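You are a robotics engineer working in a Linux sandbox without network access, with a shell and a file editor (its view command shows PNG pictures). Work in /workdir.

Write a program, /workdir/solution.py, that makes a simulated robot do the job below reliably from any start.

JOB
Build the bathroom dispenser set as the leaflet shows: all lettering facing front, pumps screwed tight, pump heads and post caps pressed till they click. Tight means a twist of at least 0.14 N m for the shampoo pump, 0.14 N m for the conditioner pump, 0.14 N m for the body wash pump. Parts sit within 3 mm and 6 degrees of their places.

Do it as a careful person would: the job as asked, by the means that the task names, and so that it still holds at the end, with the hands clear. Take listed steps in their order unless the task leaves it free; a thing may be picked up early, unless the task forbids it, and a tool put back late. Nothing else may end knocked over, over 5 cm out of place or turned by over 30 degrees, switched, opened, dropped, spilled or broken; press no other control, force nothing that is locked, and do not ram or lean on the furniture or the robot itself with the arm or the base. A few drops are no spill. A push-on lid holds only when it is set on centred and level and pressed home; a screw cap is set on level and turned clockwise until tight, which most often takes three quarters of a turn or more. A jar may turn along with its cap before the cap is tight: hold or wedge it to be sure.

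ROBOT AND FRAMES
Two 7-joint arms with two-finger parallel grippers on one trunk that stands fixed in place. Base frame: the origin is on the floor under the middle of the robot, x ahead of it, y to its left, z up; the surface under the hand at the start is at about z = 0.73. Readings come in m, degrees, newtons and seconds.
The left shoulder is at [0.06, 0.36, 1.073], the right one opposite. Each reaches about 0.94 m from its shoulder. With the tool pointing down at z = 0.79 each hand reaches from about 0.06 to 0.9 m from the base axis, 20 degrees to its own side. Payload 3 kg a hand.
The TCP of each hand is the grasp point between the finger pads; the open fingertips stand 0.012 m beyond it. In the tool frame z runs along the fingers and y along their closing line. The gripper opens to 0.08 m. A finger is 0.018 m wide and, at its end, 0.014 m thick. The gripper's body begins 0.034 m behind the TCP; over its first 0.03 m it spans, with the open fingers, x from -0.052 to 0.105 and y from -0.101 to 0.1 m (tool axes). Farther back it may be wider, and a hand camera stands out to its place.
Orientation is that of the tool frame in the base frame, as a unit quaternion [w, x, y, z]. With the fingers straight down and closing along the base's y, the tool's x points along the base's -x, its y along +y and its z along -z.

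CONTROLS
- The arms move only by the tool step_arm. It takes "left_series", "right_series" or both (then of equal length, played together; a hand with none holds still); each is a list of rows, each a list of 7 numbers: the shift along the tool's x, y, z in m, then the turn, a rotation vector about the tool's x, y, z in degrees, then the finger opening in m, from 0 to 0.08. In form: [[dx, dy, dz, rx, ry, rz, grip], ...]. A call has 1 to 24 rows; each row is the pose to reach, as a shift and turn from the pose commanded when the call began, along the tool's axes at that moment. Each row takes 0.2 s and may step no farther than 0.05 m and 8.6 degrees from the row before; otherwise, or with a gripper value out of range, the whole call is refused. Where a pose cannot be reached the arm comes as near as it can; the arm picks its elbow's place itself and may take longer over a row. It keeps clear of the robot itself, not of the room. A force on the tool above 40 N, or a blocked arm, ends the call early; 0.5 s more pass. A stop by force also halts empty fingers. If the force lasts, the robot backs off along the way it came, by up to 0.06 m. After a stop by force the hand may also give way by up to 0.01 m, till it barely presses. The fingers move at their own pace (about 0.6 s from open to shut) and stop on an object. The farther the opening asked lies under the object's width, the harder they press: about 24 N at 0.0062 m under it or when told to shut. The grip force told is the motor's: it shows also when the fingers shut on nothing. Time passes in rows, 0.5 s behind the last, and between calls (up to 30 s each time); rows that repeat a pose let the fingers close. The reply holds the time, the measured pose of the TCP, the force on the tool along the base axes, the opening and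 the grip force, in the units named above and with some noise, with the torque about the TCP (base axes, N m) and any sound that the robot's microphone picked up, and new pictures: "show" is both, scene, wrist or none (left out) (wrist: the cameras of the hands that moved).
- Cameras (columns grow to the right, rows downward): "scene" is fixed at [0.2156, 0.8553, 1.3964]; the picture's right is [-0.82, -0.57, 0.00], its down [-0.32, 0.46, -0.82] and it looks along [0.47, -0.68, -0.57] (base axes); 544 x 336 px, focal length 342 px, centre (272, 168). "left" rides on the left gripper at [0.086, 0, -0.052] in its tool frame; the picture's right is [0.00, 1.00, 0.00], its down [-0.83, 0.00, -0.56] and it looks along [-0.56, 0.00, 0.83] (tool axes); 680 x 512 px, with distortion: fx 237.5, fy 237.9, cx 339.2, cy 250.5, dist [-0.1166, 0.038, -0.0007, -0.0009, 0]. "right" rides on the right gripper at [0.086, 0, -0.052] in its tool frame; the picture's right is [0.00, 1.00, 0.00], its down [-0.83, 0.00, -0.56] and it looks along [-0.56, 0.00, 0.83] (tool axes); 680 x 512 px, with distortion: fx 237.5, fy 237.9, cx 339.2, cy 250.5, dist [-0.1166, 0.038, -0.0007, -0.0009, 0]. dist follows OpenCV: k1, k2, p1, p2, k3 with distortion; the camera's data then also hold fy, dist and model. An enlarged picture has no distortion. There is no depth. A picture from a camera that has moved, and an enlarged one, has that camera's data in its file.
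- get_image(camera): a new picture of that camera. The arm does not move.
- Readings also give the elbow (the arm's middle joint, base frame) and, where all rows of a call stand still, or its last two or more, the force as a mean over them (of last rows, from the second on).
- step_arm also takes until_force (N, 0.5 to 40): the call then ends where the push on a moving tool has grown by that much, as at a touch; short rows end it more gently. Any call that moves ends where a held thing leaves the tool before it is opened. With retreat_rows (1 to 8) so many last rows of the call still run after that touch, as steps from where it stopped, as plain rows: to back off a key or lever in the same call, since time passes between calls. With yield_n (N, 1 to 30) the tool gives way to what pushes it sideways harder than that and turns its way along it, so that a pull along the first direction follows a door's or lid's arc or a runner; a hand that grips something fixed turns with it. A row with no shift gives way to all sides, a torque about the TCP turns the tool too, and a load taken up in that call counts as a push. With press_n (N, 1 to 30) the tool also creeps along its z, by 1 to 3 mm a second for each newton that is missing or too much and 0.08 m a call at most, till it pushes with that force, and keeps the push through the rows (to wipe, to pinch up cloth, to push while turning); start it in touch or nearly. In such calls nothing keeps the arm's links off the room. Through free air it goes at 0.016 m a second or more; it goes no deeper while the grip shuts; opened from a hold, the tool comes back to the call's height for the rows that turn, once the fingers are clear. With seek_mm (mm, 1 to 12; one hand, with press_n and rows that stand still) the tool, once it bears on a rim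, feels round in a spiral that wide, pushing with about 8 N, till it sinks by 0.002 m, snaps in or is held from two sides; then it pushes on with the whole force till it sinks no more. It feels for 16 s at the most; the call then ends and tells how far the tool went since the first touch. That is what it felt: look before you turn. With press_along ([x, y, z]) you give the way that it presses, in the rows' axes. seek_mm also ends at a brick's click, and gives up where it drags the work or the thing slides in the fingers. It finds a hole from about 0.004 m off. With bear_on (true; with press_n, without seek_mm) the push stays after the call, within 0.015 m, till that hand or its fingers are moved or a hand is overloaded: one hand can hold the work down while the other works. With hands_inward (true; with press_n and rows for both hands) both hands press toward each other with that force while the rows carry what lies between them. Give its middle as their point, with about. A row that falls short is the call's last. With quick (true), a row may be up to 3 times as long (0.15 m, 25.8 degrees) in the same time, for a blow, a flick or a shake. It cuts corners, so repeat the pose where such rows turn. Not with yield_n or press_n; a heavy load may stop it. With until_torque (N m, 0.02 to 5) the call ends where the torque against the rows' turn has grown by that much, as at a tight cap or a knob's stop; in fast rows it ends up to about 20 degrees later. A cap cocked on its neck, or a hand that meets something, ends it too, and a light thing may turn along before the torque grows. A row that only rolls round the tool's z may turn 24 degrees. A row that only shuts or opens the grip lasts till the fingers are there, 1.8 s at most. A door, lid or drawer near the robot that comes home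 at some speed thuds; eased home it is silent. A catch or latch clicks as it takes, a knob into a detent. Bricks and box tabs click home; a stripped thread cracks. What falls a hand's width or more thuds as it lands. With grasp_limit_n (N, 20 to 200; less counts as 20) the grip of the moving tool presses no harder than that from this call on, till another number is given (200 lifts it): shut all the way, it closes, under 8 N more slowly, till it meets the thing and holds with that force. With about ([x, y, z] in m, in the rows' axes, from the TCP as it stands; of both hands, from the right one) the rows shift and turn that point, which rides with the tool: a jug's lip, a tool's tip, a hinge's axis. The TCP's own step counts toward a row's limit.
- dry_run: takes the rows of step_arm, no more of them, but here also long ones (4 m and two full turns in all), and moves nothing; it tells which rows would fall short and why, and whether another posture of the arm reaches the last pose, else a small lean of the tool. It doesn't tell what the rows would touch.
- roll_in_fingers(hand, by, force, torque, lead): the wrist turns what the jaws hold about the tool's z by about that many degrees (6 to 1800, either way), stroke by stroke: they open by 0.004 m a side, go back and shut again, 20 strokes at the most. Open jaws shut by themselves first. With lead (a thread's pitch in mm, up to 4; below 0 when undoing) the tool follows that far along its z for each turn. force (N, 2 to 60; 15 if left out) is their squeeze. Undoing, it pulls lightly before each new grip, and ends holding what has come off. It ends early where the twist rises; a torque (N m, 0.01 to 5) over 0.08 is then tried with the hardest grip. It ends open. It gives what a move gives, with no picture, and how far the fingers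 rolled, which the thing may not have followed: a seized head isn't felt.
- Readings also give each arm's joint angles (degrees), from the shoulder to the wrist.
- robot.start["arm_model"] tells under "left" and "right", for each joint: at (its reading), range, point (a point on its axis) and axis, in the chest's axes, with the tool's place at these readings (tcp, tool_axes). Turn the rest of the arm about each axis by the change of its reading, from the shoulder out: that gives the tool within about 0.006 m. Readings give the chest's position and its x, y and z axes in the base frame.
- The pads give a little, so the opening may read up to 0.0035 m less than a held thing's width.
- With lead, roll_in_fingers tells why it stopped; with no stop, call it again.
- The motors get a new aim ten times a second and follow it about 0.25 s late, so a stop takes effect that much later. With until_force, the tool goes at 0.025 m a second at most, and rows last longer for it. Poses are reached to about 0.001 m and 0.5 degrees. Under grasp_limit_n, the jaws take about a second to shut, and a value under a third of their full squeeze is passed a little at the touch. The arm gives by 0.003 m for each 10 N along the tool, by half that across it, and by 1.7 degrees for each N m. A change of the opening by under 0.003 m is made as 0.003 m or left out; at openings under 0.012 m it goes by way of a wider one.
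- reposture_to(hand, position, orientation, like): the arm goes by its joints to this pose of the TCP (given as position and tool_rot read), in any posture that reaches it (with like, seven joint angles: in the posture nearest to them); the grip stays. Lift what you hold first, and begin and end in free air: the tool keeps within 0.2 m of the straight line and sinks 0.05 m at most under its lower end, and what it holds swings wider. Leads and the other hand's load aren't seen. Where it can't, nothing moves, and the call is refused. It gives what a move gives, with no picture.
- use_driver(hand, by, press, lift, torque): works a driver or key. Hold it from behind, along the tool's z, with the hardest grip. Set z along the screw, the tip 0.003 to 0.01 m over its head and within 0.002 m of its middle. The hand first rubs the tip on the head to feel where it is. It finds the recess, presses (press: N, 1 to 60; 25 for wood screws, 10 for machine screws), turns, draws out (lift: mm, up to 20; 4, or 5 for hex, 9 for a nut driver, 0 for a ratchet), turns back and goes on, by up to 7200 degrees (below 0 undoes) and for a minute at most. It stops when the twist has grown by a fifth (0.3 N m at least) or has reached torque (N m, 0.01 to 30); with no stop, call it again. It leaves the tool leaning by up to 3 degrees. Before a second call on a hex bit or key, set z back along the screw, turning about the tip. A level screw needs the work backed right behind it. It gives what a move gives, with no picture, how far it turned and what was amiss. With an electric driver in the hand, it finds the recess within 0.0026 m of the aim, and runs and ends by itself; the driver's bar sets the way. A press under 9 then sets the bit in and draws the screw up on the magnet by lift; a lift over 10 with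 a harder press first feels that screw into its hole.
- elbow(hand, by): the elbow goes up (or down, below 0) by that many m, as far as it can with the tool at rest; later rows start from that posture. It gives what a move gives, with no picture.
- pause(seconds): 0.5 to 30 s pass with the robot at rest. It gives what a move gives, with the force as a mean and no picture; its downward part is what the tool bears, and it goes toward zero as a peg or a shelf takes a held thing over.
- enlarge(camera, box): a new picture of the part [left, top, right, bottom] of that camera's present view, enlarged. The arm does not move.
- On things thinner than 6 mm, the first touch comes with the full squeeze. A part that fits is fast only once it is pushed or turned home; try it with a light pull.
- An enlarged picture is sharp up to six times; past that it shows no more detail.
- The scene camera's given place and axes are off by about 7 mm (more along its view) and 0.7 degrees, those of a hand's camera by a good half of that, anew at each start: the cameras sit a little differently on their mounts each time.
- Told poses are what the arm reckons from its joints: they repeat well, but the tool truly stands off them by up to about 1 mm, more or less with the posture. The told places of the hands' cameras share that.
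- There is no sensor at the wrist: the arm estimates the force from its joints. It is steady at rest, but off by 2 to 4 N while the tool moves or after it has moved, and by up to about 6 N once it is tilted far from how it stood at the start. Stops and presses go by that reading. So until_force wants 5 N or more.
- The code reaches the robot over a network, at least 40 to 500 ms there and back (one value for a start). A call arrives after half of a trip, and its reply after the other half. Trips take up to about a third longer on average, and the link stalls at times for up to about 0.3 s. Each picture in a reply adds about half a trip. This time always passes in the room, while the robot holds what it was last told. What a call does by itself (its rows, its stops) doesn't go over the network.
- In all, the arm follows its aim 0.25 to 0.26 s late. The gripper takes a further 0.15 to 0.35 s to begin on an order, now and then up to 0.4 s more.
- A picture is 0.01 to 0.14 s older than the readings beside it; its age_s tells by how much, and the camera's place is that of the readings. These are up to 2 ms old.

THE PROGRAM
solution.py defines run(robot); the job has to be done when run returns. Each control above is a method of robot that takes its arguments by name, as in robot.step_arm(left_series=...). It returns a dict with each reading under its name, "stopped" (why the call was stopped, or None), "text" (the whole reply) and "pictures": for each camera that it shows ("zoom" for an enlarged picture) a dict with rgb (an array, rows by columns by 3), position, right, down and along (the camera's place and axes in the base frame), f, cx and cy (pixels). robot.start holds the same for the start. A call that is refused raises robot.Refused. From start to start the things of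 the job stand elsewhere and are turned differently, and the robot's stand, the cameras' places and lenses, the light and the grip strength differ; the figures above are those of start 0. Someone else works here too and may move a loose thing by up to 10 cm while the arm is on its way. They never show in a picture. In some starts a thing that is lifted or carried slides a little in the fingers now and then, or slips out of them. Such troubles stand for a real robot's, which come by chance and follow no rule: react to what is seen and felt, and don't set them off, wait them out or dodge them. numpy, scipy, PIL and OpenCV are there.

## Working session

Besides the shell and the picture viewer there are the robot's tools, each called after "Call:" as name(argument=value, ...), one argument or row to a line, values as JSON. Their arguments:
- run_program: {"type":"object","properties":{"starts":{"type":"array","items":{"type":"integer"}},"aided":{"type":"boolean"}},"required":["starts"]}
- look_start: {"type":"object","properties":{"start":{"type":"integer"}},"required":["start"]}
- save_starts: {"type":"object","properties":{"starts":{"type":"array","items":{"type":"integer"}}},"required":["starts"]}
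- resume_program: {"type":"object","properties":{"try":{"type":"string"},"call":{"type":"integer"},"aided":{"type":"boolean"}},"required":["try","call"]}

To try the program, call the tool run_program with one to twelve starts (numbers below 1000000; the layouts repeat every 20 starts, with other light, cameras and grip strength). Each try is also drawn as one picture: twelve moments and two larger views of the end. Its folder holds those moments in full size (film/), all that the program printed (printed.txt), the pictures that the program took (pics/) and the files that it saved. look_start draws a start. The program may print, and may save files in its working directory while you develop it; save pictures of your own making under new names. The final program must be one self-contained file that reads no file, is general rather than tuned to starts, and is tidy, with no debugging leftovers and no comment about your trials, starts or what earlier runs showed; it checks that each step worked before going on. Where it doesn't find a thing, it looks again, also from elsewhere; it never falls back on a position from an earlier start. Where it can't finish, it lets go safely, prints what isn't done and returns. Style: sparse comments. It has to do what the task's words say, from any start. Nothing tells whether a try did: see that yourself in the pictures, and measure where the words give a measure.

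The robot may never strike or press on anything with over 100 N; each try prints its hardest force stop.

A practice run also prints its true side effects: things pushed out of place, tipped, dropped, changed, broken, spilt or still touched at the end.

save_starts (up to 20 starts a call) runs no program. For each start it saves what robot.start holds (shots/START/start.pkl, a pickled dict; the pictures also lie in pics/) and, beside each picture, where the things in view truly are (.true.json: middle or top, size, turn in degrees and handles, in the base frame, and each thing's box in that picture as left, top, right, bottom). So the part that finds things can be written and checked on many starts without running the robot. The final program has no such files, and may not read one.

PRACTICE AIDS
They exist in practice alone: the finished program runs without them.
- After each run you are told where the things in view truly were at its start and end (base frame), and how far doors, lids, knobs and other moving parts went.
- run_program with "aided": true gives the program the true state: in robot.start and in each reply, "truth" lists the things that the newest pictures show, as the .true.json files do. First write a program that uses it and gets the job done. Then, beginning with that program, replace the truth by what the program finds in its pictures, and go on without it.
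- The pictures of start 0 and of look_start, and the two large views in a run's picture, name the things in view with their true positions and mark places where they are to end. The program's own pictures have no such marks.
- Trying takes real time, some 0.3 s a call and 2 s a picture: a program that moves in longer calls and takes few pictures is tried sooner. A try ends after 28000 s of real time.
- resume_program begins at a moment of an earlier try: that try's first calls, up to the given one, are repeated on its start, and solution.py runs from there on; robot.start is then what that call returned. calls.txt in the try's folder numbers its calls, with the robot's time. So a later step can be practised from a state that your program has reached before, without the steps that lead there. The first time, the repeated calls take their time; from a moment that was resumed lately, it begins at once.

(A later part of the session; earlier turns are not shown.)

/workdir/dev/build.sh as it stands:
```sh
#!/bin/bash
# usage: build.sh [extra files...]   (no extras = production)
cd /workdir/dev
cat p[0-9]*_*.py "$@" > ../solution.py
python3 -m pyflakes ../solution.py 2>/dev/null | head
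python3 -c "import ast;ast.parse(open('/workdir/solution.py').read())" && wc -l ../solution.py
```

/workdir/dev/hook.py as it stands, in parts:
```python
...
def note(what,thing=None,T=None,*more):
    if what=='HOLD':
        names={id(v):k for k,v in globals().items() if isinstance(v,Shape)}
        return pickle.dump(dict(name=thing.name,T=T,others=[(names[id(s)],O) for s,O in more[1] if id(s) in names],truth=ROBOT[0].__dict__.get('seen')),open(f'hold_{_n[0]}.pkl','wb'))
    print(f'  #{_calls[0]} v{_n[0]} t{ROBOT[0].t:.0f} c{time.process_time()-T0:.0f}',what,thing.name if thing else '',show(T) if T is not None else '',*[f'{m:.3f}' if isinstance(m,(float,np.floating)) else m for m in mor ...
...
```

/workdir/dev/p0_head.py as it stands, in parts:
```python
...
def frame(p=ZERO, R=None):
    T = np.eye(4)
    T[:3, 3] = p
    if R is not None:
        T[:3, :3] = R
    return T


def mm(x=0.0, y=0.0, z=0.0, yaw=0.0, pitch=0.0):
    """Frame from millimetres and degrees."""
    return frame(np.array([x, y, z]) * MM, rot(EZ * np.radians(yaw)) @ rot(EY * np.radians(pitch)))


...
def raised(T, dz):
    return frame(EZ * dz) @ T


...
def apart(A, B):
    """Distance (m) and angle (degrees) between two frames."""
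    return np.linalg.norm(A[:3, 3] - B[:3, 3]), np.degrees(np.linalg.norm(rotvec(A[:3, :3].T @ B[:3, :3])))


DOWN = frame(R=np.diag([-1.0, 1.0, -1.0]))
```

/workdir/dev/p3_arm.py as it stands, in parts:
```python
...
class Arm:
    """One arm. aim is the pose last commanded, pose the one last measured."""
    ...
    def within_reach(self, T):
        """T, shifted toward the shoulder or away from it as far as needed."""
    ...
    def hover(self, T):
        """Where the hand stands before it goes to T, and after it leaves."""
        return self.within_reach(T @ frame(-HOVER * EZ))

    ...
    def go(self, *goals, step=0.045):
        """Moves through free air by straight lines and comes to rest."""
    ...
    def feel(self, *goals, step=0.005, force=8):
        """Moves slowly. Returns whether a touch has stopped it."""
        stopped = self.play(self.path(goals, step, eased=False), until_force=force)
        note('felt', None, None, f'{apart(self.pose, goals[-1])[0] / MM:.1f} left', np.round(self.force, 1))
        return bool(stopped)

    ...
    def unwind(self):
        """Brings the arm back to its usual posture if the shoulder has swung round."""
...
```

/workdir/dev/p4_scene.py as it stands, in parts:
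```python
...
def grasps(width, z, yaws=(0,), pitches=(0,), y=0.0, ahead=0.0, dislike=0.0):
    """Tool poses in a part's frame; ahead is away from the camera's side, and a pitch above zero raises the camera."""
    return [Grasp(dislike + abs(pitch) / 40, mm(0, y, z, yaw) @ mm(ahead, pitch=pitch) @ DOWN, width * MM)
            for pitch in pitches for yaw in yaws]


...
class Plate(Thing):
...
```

```bash
cd /workdir/dev; cat > x13.py <<'E'
def run(robot):
    import builtins
    P=builtins.print
    arm=Arm(robot,'left')
    arm.opening=0.062
    for x,y,yaw in ((411,246,-86),(378,293,-73),(398,410,-85),(440,294,-97),(460,457,-97),(515,513,-98),(405,204,-99),(429,366,-99),(380,450,-105)):
        tool=mm(x,y,734.4+0,yaw)@Plate.grasps[0].pose
        h=arm.hover(tool); high=arm.within_reach(frame((h[0,3],h[1,3],1.0),h[:3,:3]))
        out=[]
        try:
            arm.go(high)
            qx,qy,qz,w=Rotation.from_matrix(high[:3,:3]).as_quat()
            r=arm.note(robot.reposture_to(hand='left',position=high[:3,3].tolist(),orientation=[float(v) for v in (w,qx,qy,qz)],like=[-90,50,100,158,-100,50,90]))
            out.append(arm.joints.round())
            arm.go(arm.within_reach(raised(h,.08))); out.append(arm.joints.round())
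            arm.feel(h,step=.012,force=10); out.append(arm.joints.round())
            arm.feel(tool); out.append(arm.joints.round()); out.append(round(apart(arm.pose,tool)[0]*1000,1))
            arm.go(raised(tool,.025)); arm.go(arm.within_reach(raised(tool,.17)),mm(480,100,950,-10,-26)@DOWN);  out.append(arm.joints.round())
        except Trouble as t: out.append(str(t))
        P((x,y,yaw),*out,sep='\n   ')
        try: arm.go(raised(arm.aim,1.05-arm.aim[2,3]),arm.home)
        except Trouble as t: P(t)
        arm.unwind()
E
./build.sh hook.py x13.py
```

```text
1827 ../solution.py
```

Call:
run_program(
  starts=[0],
)

```text
start 0: the program crashed; ended at 14 s after 4 calls; force stops 0; side effects: none; picture: runs/030_start0/film.png
truly, at the start (base frame, m): dispenser stand middle [0.662, 0.017, 0.794], turned -174.0 degrees; shampoo bottle middle [0.559, 0.572, 0.791], turned 22.0 degrees; shampoo name plate middle [0.592, 0.309, 0.748], turned -83.0 degrees; conditioner bottle middle [0.753, 0.161, 0.791], turned 62.0 degrees; conditioner name plate middle [0.602, 0.228, 0.748], turned -83.0 degrees; body wash bottle middle [0.813, 0.582, 0.791], turned -77.0 degrees; body wash name plate middle [0.582, 0.391, 0.748], turned -83.0 degrees; lock bar middle [0.723, 0.38, 0.746], turned -77.0 degrees; shampoo pump middle [0.782, -0.137, 0.806], turned -73.0 degrees; shampoo pump head middle [0.652, -0.248, 0.74], turned -107.0 degrees; conditioner pump middle [0.798, -0.193, 0.806], turned -73.0 degrees; conditioner pump head middle [0.622, -0.089, 0.74], turned -111.0 degrees; body wash pump middle [0.815, -0.249, 0.806], turned -73.0 degrees; body wash pump head middle [0.547, -0.153, 0.74], turned -24.0 degrees; post cap middle [0.712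, -0.186, 0.739], turned -58.0 degrees; post cap middle [0.716, -0.076, 0.739], turned -90.0 degrees
truly, at the end (base frame, m): dispenser stand middle [0.662, 0.017, 0.794], turned -174.0 degrees; shampoo bottle middle [0.559, 0.572, 0.791], turned 22.0 degrees; shampoo name plate middle [0.592, 0.309, 0.748], turned -83.0 degrees; conditioner bottle middle [0.753, 0.161, 0.791], turned 62.0 degrees; conditioner name plate middle [0.602, 0.228, 0.748], turned -83.0 degrees; body wash bottle middle [0.813, 0.582, 0.791], turned -77.0 degrees; body wash name plate middle [0.582, 0.391, 0.748], turned -83.0 degrees; lock bar middle [0.723, 0.38, 0.746], turned -77.0 degrees; shampoo pump middle [0.782, -0.137, 0.806], turned -73.0 degrees; shampoo pump head middle [0.652, -0.248, 0.74], turned -107.0 degrees; conditioner pump middle [0.798, -0.193, 0.806], turned -73.0 degrees; conditioner pump head middle [0.622, -0.089, 0.74], turned -111.0 degrees; body wash pump middle [0.815, -0.249, 0.806], turned -73.0 degrees; body wash pump head middle [0.547, -0.153, 0.74], turned -24.0 degrees; post cap middle [0.712, -0.186, 0.739], turned -58.0 degrees; post cap middle [0.716, -0.076, 0.739], turned -90.0 degrees
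Traceback (most recent call last):
  File "solution.py", line 1820, in run
    arm.feel(h,step=.012,force=10); out.append(arm.joints.round())
    ~~~~~~~~^^^^^^^^^^^^^^^^^^^^^^
  File "solution.py", line 656, in feel
    note('felt', None, None, f'{apart(self.pose, goals[-1])[0] / MM:.1f} left', np.round(self.force, 1))
    ~~~~^^^^^^^^^^^^^^^^^^^^^^^^^^^^^^^^^^^^^^^^^^^^^^^^^^^^^^^^^^^^^^^^^^^^^^^^^^^^^^^^^^^^^^^^^^^^^^^^
  File "solution.py", line 1779, in note
    print(f'  #{_calls[0]} v{_n[0]} t{ROBOT[0].t:.0f} c{time.process_time()-T0:.0f}',what,thing.name if thing else '',show(T) if T is not None else '',*[f'{m:.3f}' if isinstance(m,(float,np.floating)) else m for m in more],true_of(thing,T) if T is not None and what in('sight','found') or what.startswith('cal') else '',flush=True)
                                      ^^^^^^^^^^
AttributeError: 'NoneType' object has no attribute 't'
```

```bash
cd /workdir/dev; sed -i 's/^    import builtins$/    import builtins; robot=Spy(robot)/' x13.py; ./build.sh hook.py x13.py
```

```text
1827 ../solution.py
```

Call:
run_program(
  starts=[0],
  aided=true,
)

```text
start 0: the program ran to its end; ended at 291 s after 83 calls; force stops 0; side effects: none; picture: runs/031_start0/film.png
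truly, at the start (base frame, m): dispenser stand middle [0.662, 0.017, 0.794], turned -174.0 degrees; shampoo bottle middle [0.559, 0.572, 0.791], turned 22.0 degrees; shampoo name plate middle [0.592, 0.309, 0.748], turned -83.0 degrees; conditioner bottle middle [0.753, 0.161, 0.791], turned 62.0 degrees; conditioner name plate middle [0.602, 0.228, 0.748], turned -83.0 degrees; body wash bottle middle [0.813, 0.582, 0.791], turned -77.0 degrees; body wash name plate middle [0.582, 0.391, 0.748], turned -83.0 degrees; lock bar middle [0.723, 0.38, 0.746], turned -77.0 degrees; shampoo pump middle [0.782, -0.137, 0.806], turned -73.0 degrees; shampoo pump head middle [0.652, -0.248, 0.74], turned -107.0 degrees; conditioner pump middle [0.798, -0.193, 0.806], turned -73.0 degrees; conditioner pump head middle [0.622, -0.089, 0.74], turned -111.0 degrees; body wash pump middle [0.815, -0.249, 0.806], turned -73.0 degrees; body wash pump head middle [0.547, -0.153, 0.74], turned -24.0 degrees; post cap middle [0.712, -0.186, 0.739], turned -58.0 degrees; post cap middle [0.716, -0.076, 0.739], turned -90.0 degrees
truly, at the end (base frame, m): dispenser stand middle [0.662, 0.017, 0.794], turned -174.0 degrees; shampoo bottle middle [0.559, 0.572, 0.791], turned 22.0 degrees; shampoo name plate middle [0.592, 0.309, 0.748], turned -83.0 degrees; conditioner bottle middle [0.753, 0.161, 0.791], turned 62.0 degrees; conditioner name plate middle [0.602, 0.228, 0.748], turned -83.0 degrees; body wash bottle middle [0.813, 0.582, 0.791], turned -77.0 degrees; body wash name plate middle [0.582, 0.391, 0.748], turned -83.0 degrees; lock bar middle [0.723, 0.38, 0.746], turned -77.0 degrees; shampoo pump middle [0.782, -0.137, 0.806], turned -73.0 degrees; shampoo pump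 head middle [0.652, -0.248, 0.74], turned -107.0 degrees; conditioner pump middle [0.798, -0.193, 0.806], turned -73.0 degrees; conditioner pump head middle [0.622, -0.089, 0.74], turned -111.0 degrees; body wash pump middle [0.815, -0.249, 0.806], turned -73.0 degrees; body wash pump head middle [0.547, -0.153, 0.74], turned -24.0 degrees; post cap middle [0.712, -0.186, 0.739], turned -58.0 degrees; post cap middle [0.716, -0.076, 0.739], turned -90.0 degrees
(411, 246, -86)
   [-93.  62. 116. 159. -84.  66.  81.]
   [ -83.   55.   94.  158. -102.   57.   92.]
   [ -74.   56.   77.  158. -119.   56.  102.]
   [ -72.   58.   67.  159. -131.   56.  107.]
   0.5
   [-62.  52.  95. 145. -91.  55.  83.]
(378, 293, -73)
   [-100.   57.  119.  159.  -80.   65.   89.]
   [-87.  47.  96. 158. -98.  54. 102.]
   [ -75.   48.   78.  158. -115.   53.  113.]
   [ -84.   59.   68.  166. -133.   62.  114.]
   0.3
   the left arm fell short by 235 mm and 27 degrees
the left arm fell short by 315 mm and 31 degrees
(398, 410, -85)
   [-128.   58.  112.  160.  -79.   48.   47.]
   [-114.   52.   89.  157. -102.   38.   61.]
   [-105.   56.   72.  155. -122.   39.   72.]
   [-108.   58.   62.  162. -140.   41.   79.]
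   0.7
   [-65.  34.  95. 145. -82.  40.  81.]
(440, 294, -97)
   [-99.  80. 108. 158. -91.  72.  57.]
   [ -95.   78.   89.  158. -110.   65.   63.]
   [ -95.   78.   74.  160. -126.   60.   68.]
   [ -93.   79.   64.  158. -136.   58.   70.]
   0.4
   [ -60.   71.   97.  145. -100.   73.   82.]
(460, 457, -97)
   [-137.   62.  110.  160.  -72.   46.   21.]
   [-124.   54.   86.  157.  -95.   33.   34.]
   [-115.   59.   69.  155. -117.   32.   45.]
   [-108.   66.   61.  149. -126.   35.   49.]
   0.7
   [-64.  34.  95. 145. -82.  40.  82.]
(515, 513, -98)
   [-132.   59.  103.  151.  -70.   44.   14.]
   [-121.   55.   82.  150.  -89.   32.   23.]
   [-111.   60.   67.  145. -107.   29.   34.]
   [-103.   67.   60.  138. -115.   31.   38.]
   0.2
   [-64.  34.  95. 145. -83.  40.  82.]
(405, 204, -99)
   [-85.  68. 112. 159. -87.  68.  73.]
   [ -77.   64.   92.  158. -106.   60.   82.]
   [ -72.   64.   76.  158. -122.   58.   91.]
   [ -70.   66.   66.  159. -134.   57.   94.]
   0.8
   [-61.  59.  96. 145. -95.  62.  83.]
(429, 366, -99)
   [-120.   65.  110.  160.  -80.   51.   39.]
   [-109.   60.   88.  157. -102.   42.   50.]
   [-102.   63.   72.  156. -121.   41.   59.]
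   [-101.   66.   62.  157. -135.   42.   64.]
   0.7
   [-63.  46.  95. 145. -89.  51.  83.]
(380, 450, -105)
   [-142.   62.  109.  161.  -65.   44.    4.]
   [-128.   51.   85.  158.  -86.   27.   15.]
   [-118.   55.   66.  155. -110.   25.   29.]
   [-120.   61.   57.  159. -130.   29.   38.]
   0.6
   the left arm fell short by 105 mm and 2 degrees
the left arm fell short by 280 mm and 29 degrees
```

```bash
cd /workdir/dev && ls && wc -l p[0-9]*_*.py && cat b.sh build.sh && cat p0_head.py p1_fit.py
```

```text
CAL.pkl
L0.pkl
LEAF.pkl
_r.py
b.sh
build.sh
dv.py
ed.py
hook.py
lay.py
m.py
old
p0_head.py
p1_fit.py
p2_parts.py
p3_arm.py
p4_scene.py
p5_bench.py
p6_plan.py
p7_job.py
sh.py
snap.sh
t1.py
t10.py
t11.py
t12.py
t13.py
t14.py
t14f.py
t15.py
t16.py
t17.py
t18.py
t19.py
t2.py
t20.py
t21.py
t22.py
t23.py
t24.py
t25.py
t26.py
t27.py
t28.py
t29.py
t3.py
t30.py
t31.py
t4.py
t40.py
t41.py
t42.py
t43.py
t44.py
t45.py
t46.py
t5.py
t50.py
t51.py
t52.py
t53.py
t54.py
t55.py
t6.py
t7.py
t8.py
x1.py
x10.py
x11.py
x12.py
x13.py
x2.py
x3.py
x4.py
x5.py
x6.py
x7.py
x8.py
x9.py
x_base.py
   82 p0_head.py
  304 p1_fit.py
   77 p2_parts.py
  252 p3_arm.py
  259 p4_scene.py
  276 p5_bench.py
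  160 p6_plan.py
  317 p7_job.py
 1727 total
#!/bin/bash
# dev build; optional: run-prefix call [main file]
cd /workdir/dev
if [ -n "$1" ]; then echo "RESUME='$(ls -d /workdir/runs/$1*|head -1)/state_$2.pkl'" > _r.py; else echo "RESUME=None" > _r.py; fi
./build.sh hook.py _r.py ${3:-x10.py}
#!/bin/bash
# usage: build.sh [extra files...]   (no extras = production)
cd /workdir/dev
cat p[0-9]*_*.py "$@" > ../solution.py
python3 -m pyflakes ../solution.py 2>/dev/null | head
python3 -c "import ast;ast.parse(open('/workdir/solution.py').read())" && wc -l ../solution.py
"""Builds the bathroom dispenser set in the order of its leaflet."""
import collections
import functools
import itertools

import cv2
import numpy as np
from scipy import ndimage
from scipy.spatial.transform import Rotation

MM = 0.001
EX, EY, EZ = np.eye(3)
ZERO = np.zeros(3)
CUBE = np.array(list(itertools.product((-1, 1), repeat=3)))


class Trouble(Exception):
    """A step did not work; it may be tried again."""


# ---------------------------------------------------------------- frames

def rot(vec):
    return Rotation.from_rotvec(vec).as_matrix()


def rotvec(R):
    return Rotation.from_matrix(R).as_rotvec()


def frame(p=ZERO, R=None):
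    T = np.eye(4)
    T[:3, 3] = p
    if R is not None:
        T[:3, :3] = R
    return T


def mm(x=0.0, y=0.0, z=0.0, yaw=0.0, pitch=0.0):
    """Frame from millimetres and degrees."""
    return frame(np.array([x, y, z]) * MM, rot(EZ * np.radians(yaw)) @ rot(EY * np.radians(pitch)))


def inv(T):
    return frame(-T[:3, :3].T @ T[:3, 3], T[:3, :3].T)


def apply(T, P):
    return np.asarray(P) @ T[:3, :3].T + T[:3, 3]


def nudged(T, d):
    """T shifted by d[:3] and turned by d[3:] in its own axes."""
    return T @ frame(d[:3], rot(d[3:6]))


def raised(T, dz):
    return frame(EZ * dz) @ T


def yaw_of(T):
    return np.degrees(np.arctan2(T[1, 0], T[0, 0]))


def tilt_of(T):
    return np.degrees(np.arccos(np.clip(T[2, 2], -1, 1)))


def wrap(a, period=360.0):
    return (a + period / 2) % period - period / 2


def unit(v):
    return v / (np.linalg.norm(v, axis=-1, keepdims=True) + 1e-12)


def apart(A, B):
    """Distance (m) and angle (degrees) between two frames."""
    return np.linalg.norm(A[:3, 3] - B[:3, 3]), np.degrees(np.linalg.norm(rotvec(A[:3, :3].T @ B[:3, :3])))


DOWN = frame(R=np.diag([-1.0, 1.0, -1.0]))


# ---------------------------------------------------------------- shapes and their fit to pictures

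class Shape:
    """Edges and solids of a part; built in millimetres, kept in metres."""

    def __init__(self, step=3.0):
        self.step = step
        self.rows, self.boxes, self.tubes = [], [], []

    def table(self):
        return np.array(self.rows)

    def hulls(self):
        """The corners of each solid."""
        turn = np.linspace(0, 2 * np.pi, 12, endpoint=False)
        rims = [[(x + r * np.cos(a), y + r * np.sin(a), z) for a in turn for z in (z0, z1)]
                for x, y, z0, z1, r in self.tubes]
        return [c + h * CUBE for c, h in self.boxes] + [np.array(rim) for rim in rims]

    def bounds(self):
        P = np.concatenate(self.hulls)
        return (P.max(0) + P.min(0)) / 2, (P.max(0) - P.min(0)) / 2

    def corners(self, margin=0.0):
        return self.bounds[0] + (self.bounds[1] + margin) * CUBE

    def _add(self, P, T, n1, n2, r, weight):
        for row in zip(P, *(np.broadcast_to(v, P.shape) for v in (T, n1, n2))):
            self.rows.append(np.concatenate([row[0] * MM, *row[1:], [r * MM, weight]]))
        return self

    def line(self, a, b, n1=EZ, n2=EZ, r=0.0, weight=1.0):
        a, b = np.array(a, float), np.array(b, float)
        n = max(2, int(round(np.linalg.norm(b - a) / self.step)))
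        s = (np.arange(n)[:, None] + 0.8) / (n + 0.6)
        return self._add(a + s * (b - a), unit(b - a), n1, n2, r, weight)

    def ring(self, x, y, z, radius, up=1, out=0, r=0.0, weight=1.0):
        a = np.linspace(0, 2 * np.pi, max(24, int(6.3 * radius / self.step)), endpoint=False)
        e = np.stack([np.cos(a), np.sin(a), 0 * a], 1)
        P = np.array([x, y, z - up * r]) + e * (radius - r)
        return self._add(P, np.cross(EZ, e), EZ * up, e if out else EZ * up, r, weight)

    def window(self, x, y, z, w, d):
        c = [(x - w / 2, y - d / 2, z), (x + w / 2, y - d / 2, z), (x + w / 2, y + d / 2, z), (x - w / 2, y + d / 2, z)]
        for i in range(4):
            self.line(c[i - 1], c[i])
        return self

    def box(self, x, y, z0, z1, w, d, r=0.0, foot=0.0, weight=1.0):
        c, h = np.array([x, y, (z0 + z1) / 2]), np.array([w, d, z1 - z0]) / 2
        self.boxes.append((c * MM, (h - 0.3 * r - 0.1) * MM))
        for k, si, sj in itertools.product(range(3), (-1, 1), (-1, 1)):
            n1, n2 = np.eye(3)[k - 1] * si, np.eye(3)[k - 2] * sj
            share = weight * (foot if min(n1[2], n2[2]) < 0 else 1.0)
            if share:
                mid, half = c + (n1 + n2) * (h - r), np.eye(3)[k] * (h - r)
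                self.line(mid - half, mid + half, n1, n2, r, share)
        return self

    def tube(self, x, y, z0, z1, radius, r=0.0, top=1.0, foot=0.0, weight=1.0):
        self.tubes.append(np.array([x, y, z0 + 0.3 * r + 0.1, z1 - 0.3 * r - 0.1, radius - 0.3 * r - 0.15]) * MM)
        self.line((x, y, z0 + r), (x, y, z1 - r), ZERO, ZERO, radius, weight)
        for z, up, share in ((z1, 1, top), (z0, -1, foot)):
            if share:
                self.ring(x, y, z, radius, up, 1, r, share * weight)
        return self

    def include(self, other, p):
        """Takes in another shape, shifted by p (m)."""
        self.rows += [np.concatenate([row[:3] + p, row[3:]]) for row in other.rows[::max(1, round(self.step / other.step))]]
        self.boxes += [(c + p, h) for c, h in other.boxes]
        self.tubes += [tube + (p[0], p[1], p[2], p[2], 0) for tube in other.tubes]
        return self

    def hides(self, P, eye):
        """Which points lie behind a solid as seen from eye (own frame)."""
        D = eye - P
        D = np.where(np.abs(D) < 1e-9, 1e-9, D)
        hit = np.zeros(len(P), bool)
        for c, h in self.boxes:
            a, b = (c - h - P) / D, (c + h - P) / D
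            hit |= np.maximum(np.minimum(a, b).max(1), 0) < np.minimum(np.maximum(a, b).min(1), 1)
        for x, y, z0, z1, radius in self.tubes:
            Q = P[:, :2] - (x, y)
            dd, qd = (D[:, :2] ** 2).sum(1), (Q * D[:, :2]).sum(1)
            root = np.sqrt(np.maximum(qd ** 2 - dd * ((Q ** 2).sum(1) - radius ** 2), 0))
            a, b = (z0 - P[:, 2]) / D[:, 2], (z1 - P[:, 2]) / D[:, 2]
            near = np.maximum(np.maximum((-qd - root) / dd, np.minimum(a, b)), 0)
            hit |= near < np.minimum(np.minimum((-qd + root) / dd, np.maximum(a, b)), 1)
        return hit

    def distance(self, P):
        """Signed distance of the points (own frame) to the nearest solid."""
        spans = [np.abs(P - c) - h for c, h in self.boxes]
        for x, y, z0, z1, radius in self.tubes:
            spans.append(np.stack([np.hypot(P[:, 0] - x, P[:, 1] - y) - radius,
                                   np.abs(P[:, 2] - (z0 + z1) / 2) - (z1 - z0) / 2], 1))
        return np.min([np.linalg.norm(np.maximum(s, 0), axis=1) + np.minimum(s.max(1), 0) for s in spans], 0)

    def gap(self, balls, T, most):
        """Least distance to the balls (rows of x, y, z, radius), which T puts into the own frame."""
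        P = apply(T, balls[:, :3])
        near = (np.abs(P - self.bounds[0]) - self.bounds[1]).max(1) - balls[:, 3] < most
        return min(most, (self.distance(P[near]) - balls[near, 3]).min()) if near.any() else most

    def outline(self, eye):
        """Points, tangents and weights of the edges that show from eye (own frame)."""
        E = self.table
        P, T, n1, n2, r, w = E[:, :3], E[:, 3:6], E[:, 6:9], E[:, 9:12], E[:, 12:13], E[:, 13]
        ray = unit(eye - P)
        side = unit(np.cross(T, ray))
        steep = np.abs((T * ray).sum(1)) < 0.97
        sharp = (r[:, 0] == 0) & (np.maximum((n1 * ray).sum(1), (n2 * ray).sum(1)) > 0.05)
        keep = [(P, sharp)]
        for s in (side, -side):
            keep.append((P + r * s, (r[:, 0] > 0) & (np.minimum((s * n1).sum(1), (s * n2).sum(1)) > -1e-6)))
        index = np.concatenate([np.nonzero(k & steep)[0] for _, k in keep])
        Q = np.concatenate([q[k & steep] for q, k in keep])
        seen = ~self.hides(Q, eye)
        return Q[seen], T[index][seen], w[index][seen]


class Lens:
    """A hand camera's told mount, and what the true one differs by."""
    SPREAD = np.array([3e-3] * 3 + [6e-3] * 3)

    def __init__(self, mount):
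        self.mount, self.error, self.table = mount, np.zeros(6), np.zeros(3)


def camera_axes(pic):
    u, _, vt = np.linalg.svd(np.array([pic['right'], pic['down'], pic['along']], float).T)
    return u @ vt


class View:
    """An undistorted picture, taken by a hand whose TCP stood at tcp."""

    def __init__(self, pic, lens, tcp, opening):
        self.rgb, self.lens, self.opening = pic['rgb'], lens, opening
        self.f, self.centre = float(pic['f']), np.array([pic['cx'], pic['cy']], float)
        self.tool = frame(tcp, camera_axes(pic) @ lens.mount[:3, :3].T)
        self.told = self.tool @ lens.mount
        self.size = np.array(self.rgb.shape[1::-1])
        self._blurs = {}

    def tone(self, blur=0.8):
        if blur not in self._blurs:
            self._blurs[blur] = cv2.GaussianBlur(self.rgb.astype(np.float32), (0, 0), blur)
        return self._blurs[blur]

    def pose(self, error=None):
        return nudged(self.told, self.lens.error if error is None else error)

    def eye(self):
        return self.pose()[:3, 3]

    def project(self, P, error=None):
        Q = apply(inv(self.pose(error)), P)
        return self.centre + self.f * Q[..., :2] / np.maximum(Q[..., 2:], 1e-3)

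    def scale(self, P):
        """Pixels to the metre at P."""
        return self.f / max(apply(inv(self.pose()), P)[2], 0.02)

    def shows(self, P, margin=3, hand=True):
        uv = self.project(P)
        ok = ((uv > margin) & (uv < self.size - 1 - margin)).all(-1)
        if hand and self.opening is not None:
            back = inv(self.tool)
            ok &= ~hand_screen(round(self.opening, 3)).hides(apply(back, P), apply(back, self.eye()))
        return ok

    def edges(self, shape, T, others=()):
        """The shape's visible edge points: own frame, pixels, pixel normals, weights."""
        eye = self.eye()
        Q, D, w = shape.outline(apply(inv(T), eye))
        P = apply(T, Q)
        ok = self.shows(P)
        for other, O in others:
            ok &= ~other.hides(apply(inv(O), P), apply(inv(O), eye))
        uv = self.project(P[ok])
        along = unit(self.project(apply(T, Q[ok] + 1e-4 * D[ok])) - uv)
        return Q[ok], uv, along[:, ::-1] * (1, -1), w[ok]


def sample(img, uv):
    flat = np.asarray(uv, np.float32).reshape(-1, 2)
    padded = np.resize(flat, (len(flat) // 1024 + 1, 1024, 2))
    out = cv2.remap(img, padded, None, cv2.INTER_LINEAR, borderMode=cv2.BORDER_REPLICATE)
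    return out.reshape((-1,) + img.shape[2:])[:len(flat)].reshape(np.shape(uv)[:-1] + img.shape[2:])


def find_edges(view, uv, normal, reach):
    """Offsets (px) of the likeliest edges along the normals, and the trust in each."""
    n = int(np.ceil(reach)) + 1
    across = uv[:, None] + np.arange(-n - 1, n + 2)[None, :, None] * normal[:, None]
    along = (normal[:, ::-1] * (1, -1))[:, None]
    strip = sum(sample(view.tone(), across + k * along) for k in (-1.5, 0, 1.5)) / 3
    g = np.sqrt((((strip[:, 2:] - strip[:, :-2]) / 2) ** 2).mean(-1))
    d = np.arange(-n + 1, n)
    mid = g[:, 1:-1]
    strength = ((mid >= g[:, :-2]) & (mid > g[:, 2:])) * mid / (strip[:, 2:-2].mean(-1) + 14)
    merit = strength / (strength + 0.06) * np.exp(-0.5 * (d / (0.7 * reach)) ** 2)
    k, i = merit.argmax(1), np.arange(len(uv))
    a, b, c = g[i, k], g[i, k + 1], g[i, k + 2]
    offset = d[k] + np.clip(0.5 * (c - a) / np.maximum(2 * b - a - c, 1e-6), -0.5, 0.5)
    return offset, strength[i, k] ** 2 / (strength[i, k] ** 2 + 0.03 ** 2)


class Sight:
    """A shape at a pose in some views. spread tells how far each of its six degrees of
    freedom may give (m, rad), in the axes of pivot; others are the (shape, pose) pairs that may hide it."""

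    def __init__(self, shape, pose, views, spread, others=(), pivot=np.eye(4)):
        self.shape, self.pose, self.views, self.others, self.pivot = shape, pose, views, others, pivot
        self.spread, self.share = np.array(spread, float), 0.0


def refine(sights, reach=(3, 2, 1.2, 0.8, 0.6), lens=None):
    """Moves the sights (and the lens, if given) onto the edges within reach (mm) of them.
    Leaves in each sight the share of its outline that was found."""
    spread = np.concatenate([s.spread for s in sights] + [Lens.SPREAD if lens else np.zeros(6)])
    active = np.nonzero(spread)[0]
    x = np.concatenate([np.zeros(6 * len(sights)), lens.error if lens else np.zeros(6)])
    starts = [(s.pose @ s.pivot, inv(s.pivot)) for s in sights]

    def moved(x):
        return [nudged(T, x[6 * k:6 * k + 6]) @ back for k, (T, back) in enumerate(starts)]

    for span in reach:
        found, totals = [], np.full(len(sights), 8.0)
        for k, sight in enumerate(sights):
            for view in sight.views:
                Q, uv, normal, w = view.edges(sight.shape, sight.pose, sight.others)
                if len(Q):
                    px = max(1.5, span * MM * view.scale(apply(sight.pose, Q.mean(0))))
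                    offset, trust = find_edges(view, uv, normal, px)
                    found.append((k, view, Q, uv + offset[:, None] * normal, normal, w * trust, px))
                    totals[k] += w.sum()
        if not found:
            return

        def misses(x):
            poses = moved(x)
            return np.concatenate([((v.project(apply(poses[k], Q), x[-6:] if lens else None) - goal) * n).sum(1)
                                   for k, v, Q, goal, n, _, _ in found])

        owner = np.concatenate([np.full(len(f[2]), f[0]) for f in found])
        trust = np.concatenate([f[5] for f in found])
        width = np.concatenate([np.full(len(f[2]), 0.4 * f[6]) for f in found])
        weight = trust / (3 * width) ** 2
        e = misses(x)
        J = np.stack([(misses(x + 1e-6 * np.eye(len(x))[i]) - e) / 1e-6 for i in active], 1)
        step = np.zeros(len(active))
        for _ in range(6):
            W = weight / (1 + ((e + J @ step) / width) ** 2) ** 2
            H = J.T @ (J * W[:, None]) + np.diag(spread[active] ** -2)
            step = -np.linalg.solve(H, J.T @ (W * e) + x[active] / spread[active] ** 2)
        x[active] += step
        near = trust * (np.abs(e + J @ step) < 2 * width)
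        for k, (sight, T) in enumerate(zip(sights, moved(x))):
            sight.pose, sight.share = T, near[owner == k].sum() / totals[k]
        if lens:
            lens.error = x[-6:].copy()


def fit(shape, pose, views, spread=(1, 1, 0, 0, 0, 1), reach=(3, 2, 1.2, 0.8, 0.6), others=(), pivot=np.eye(4)):
    sight = Sight(shape, pose, views, spread, others, pivot)
    refine([sight], reach)
    return sight.pose, sight.share


def search(shape, poses, views, span, step, others=(), keep=1):
    """Best poses among those given, each shifted level by up to span (mm). Returns (score, pose) pairs."""
    ticks = np.arange(-int(span / step), int(span / step) + 1) * step * MM
    shifts = np.array([(x, y, 0) for x in ticks for y in ticks])
    slopes = []
    for view in views:
        blur = round(max(0.8, 0.45 * step * MM * view.scale(poses[0][:3, 3])), 1)
        tone = np.log(view.tone(blur) + 14)
        gx, gy = (cv2.Sobel(tone, -1, *k, ksize=1) * (blur + 0.6) / 2.8 for k in ((1, 0), (0, 1)))
        tensor = np.stack([(gx * gx).mean(2), 2 * (gx * gy).mean(2), (gy * gy).mean(2)], -1)
        slopes.append(tensor / (tensor[..., :1] + tensor[..., 2:] + 0.03 ** 2))
    ranked = []
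    for T in poses:
        score, total = np.zeros(len(shifts)), 1e-9
        for view, slope in zip(views, slopes):
            Q, _, n, w = view.edges(shape, T, others)
            some = slice(None, None, len(Q) // 200 + 1)
            Q, n, w = Q[some], n[some], w[some]
            if len(Q):
                uv = view.project(apply(T, Q)[None] + shifts[:, None])
                cos2 = np.stack([n[:, 0] ** 2 - n[:, 1] ** 2, 2 * n[:, 0] * n[:, 1], n[:, 1] ** 2 - n[:, 0] ** 2], 1)
                score += np.einsum('spk,pk->s', sample(slope, uv), cos2 * w[:, None])
                total += w.sum()
        ranked.append((score.max() / total, frame(shifts[score.argmax()]) @ T))
    return sorted(ranked, key=lambda pair: -pair[0])[:keep]
```

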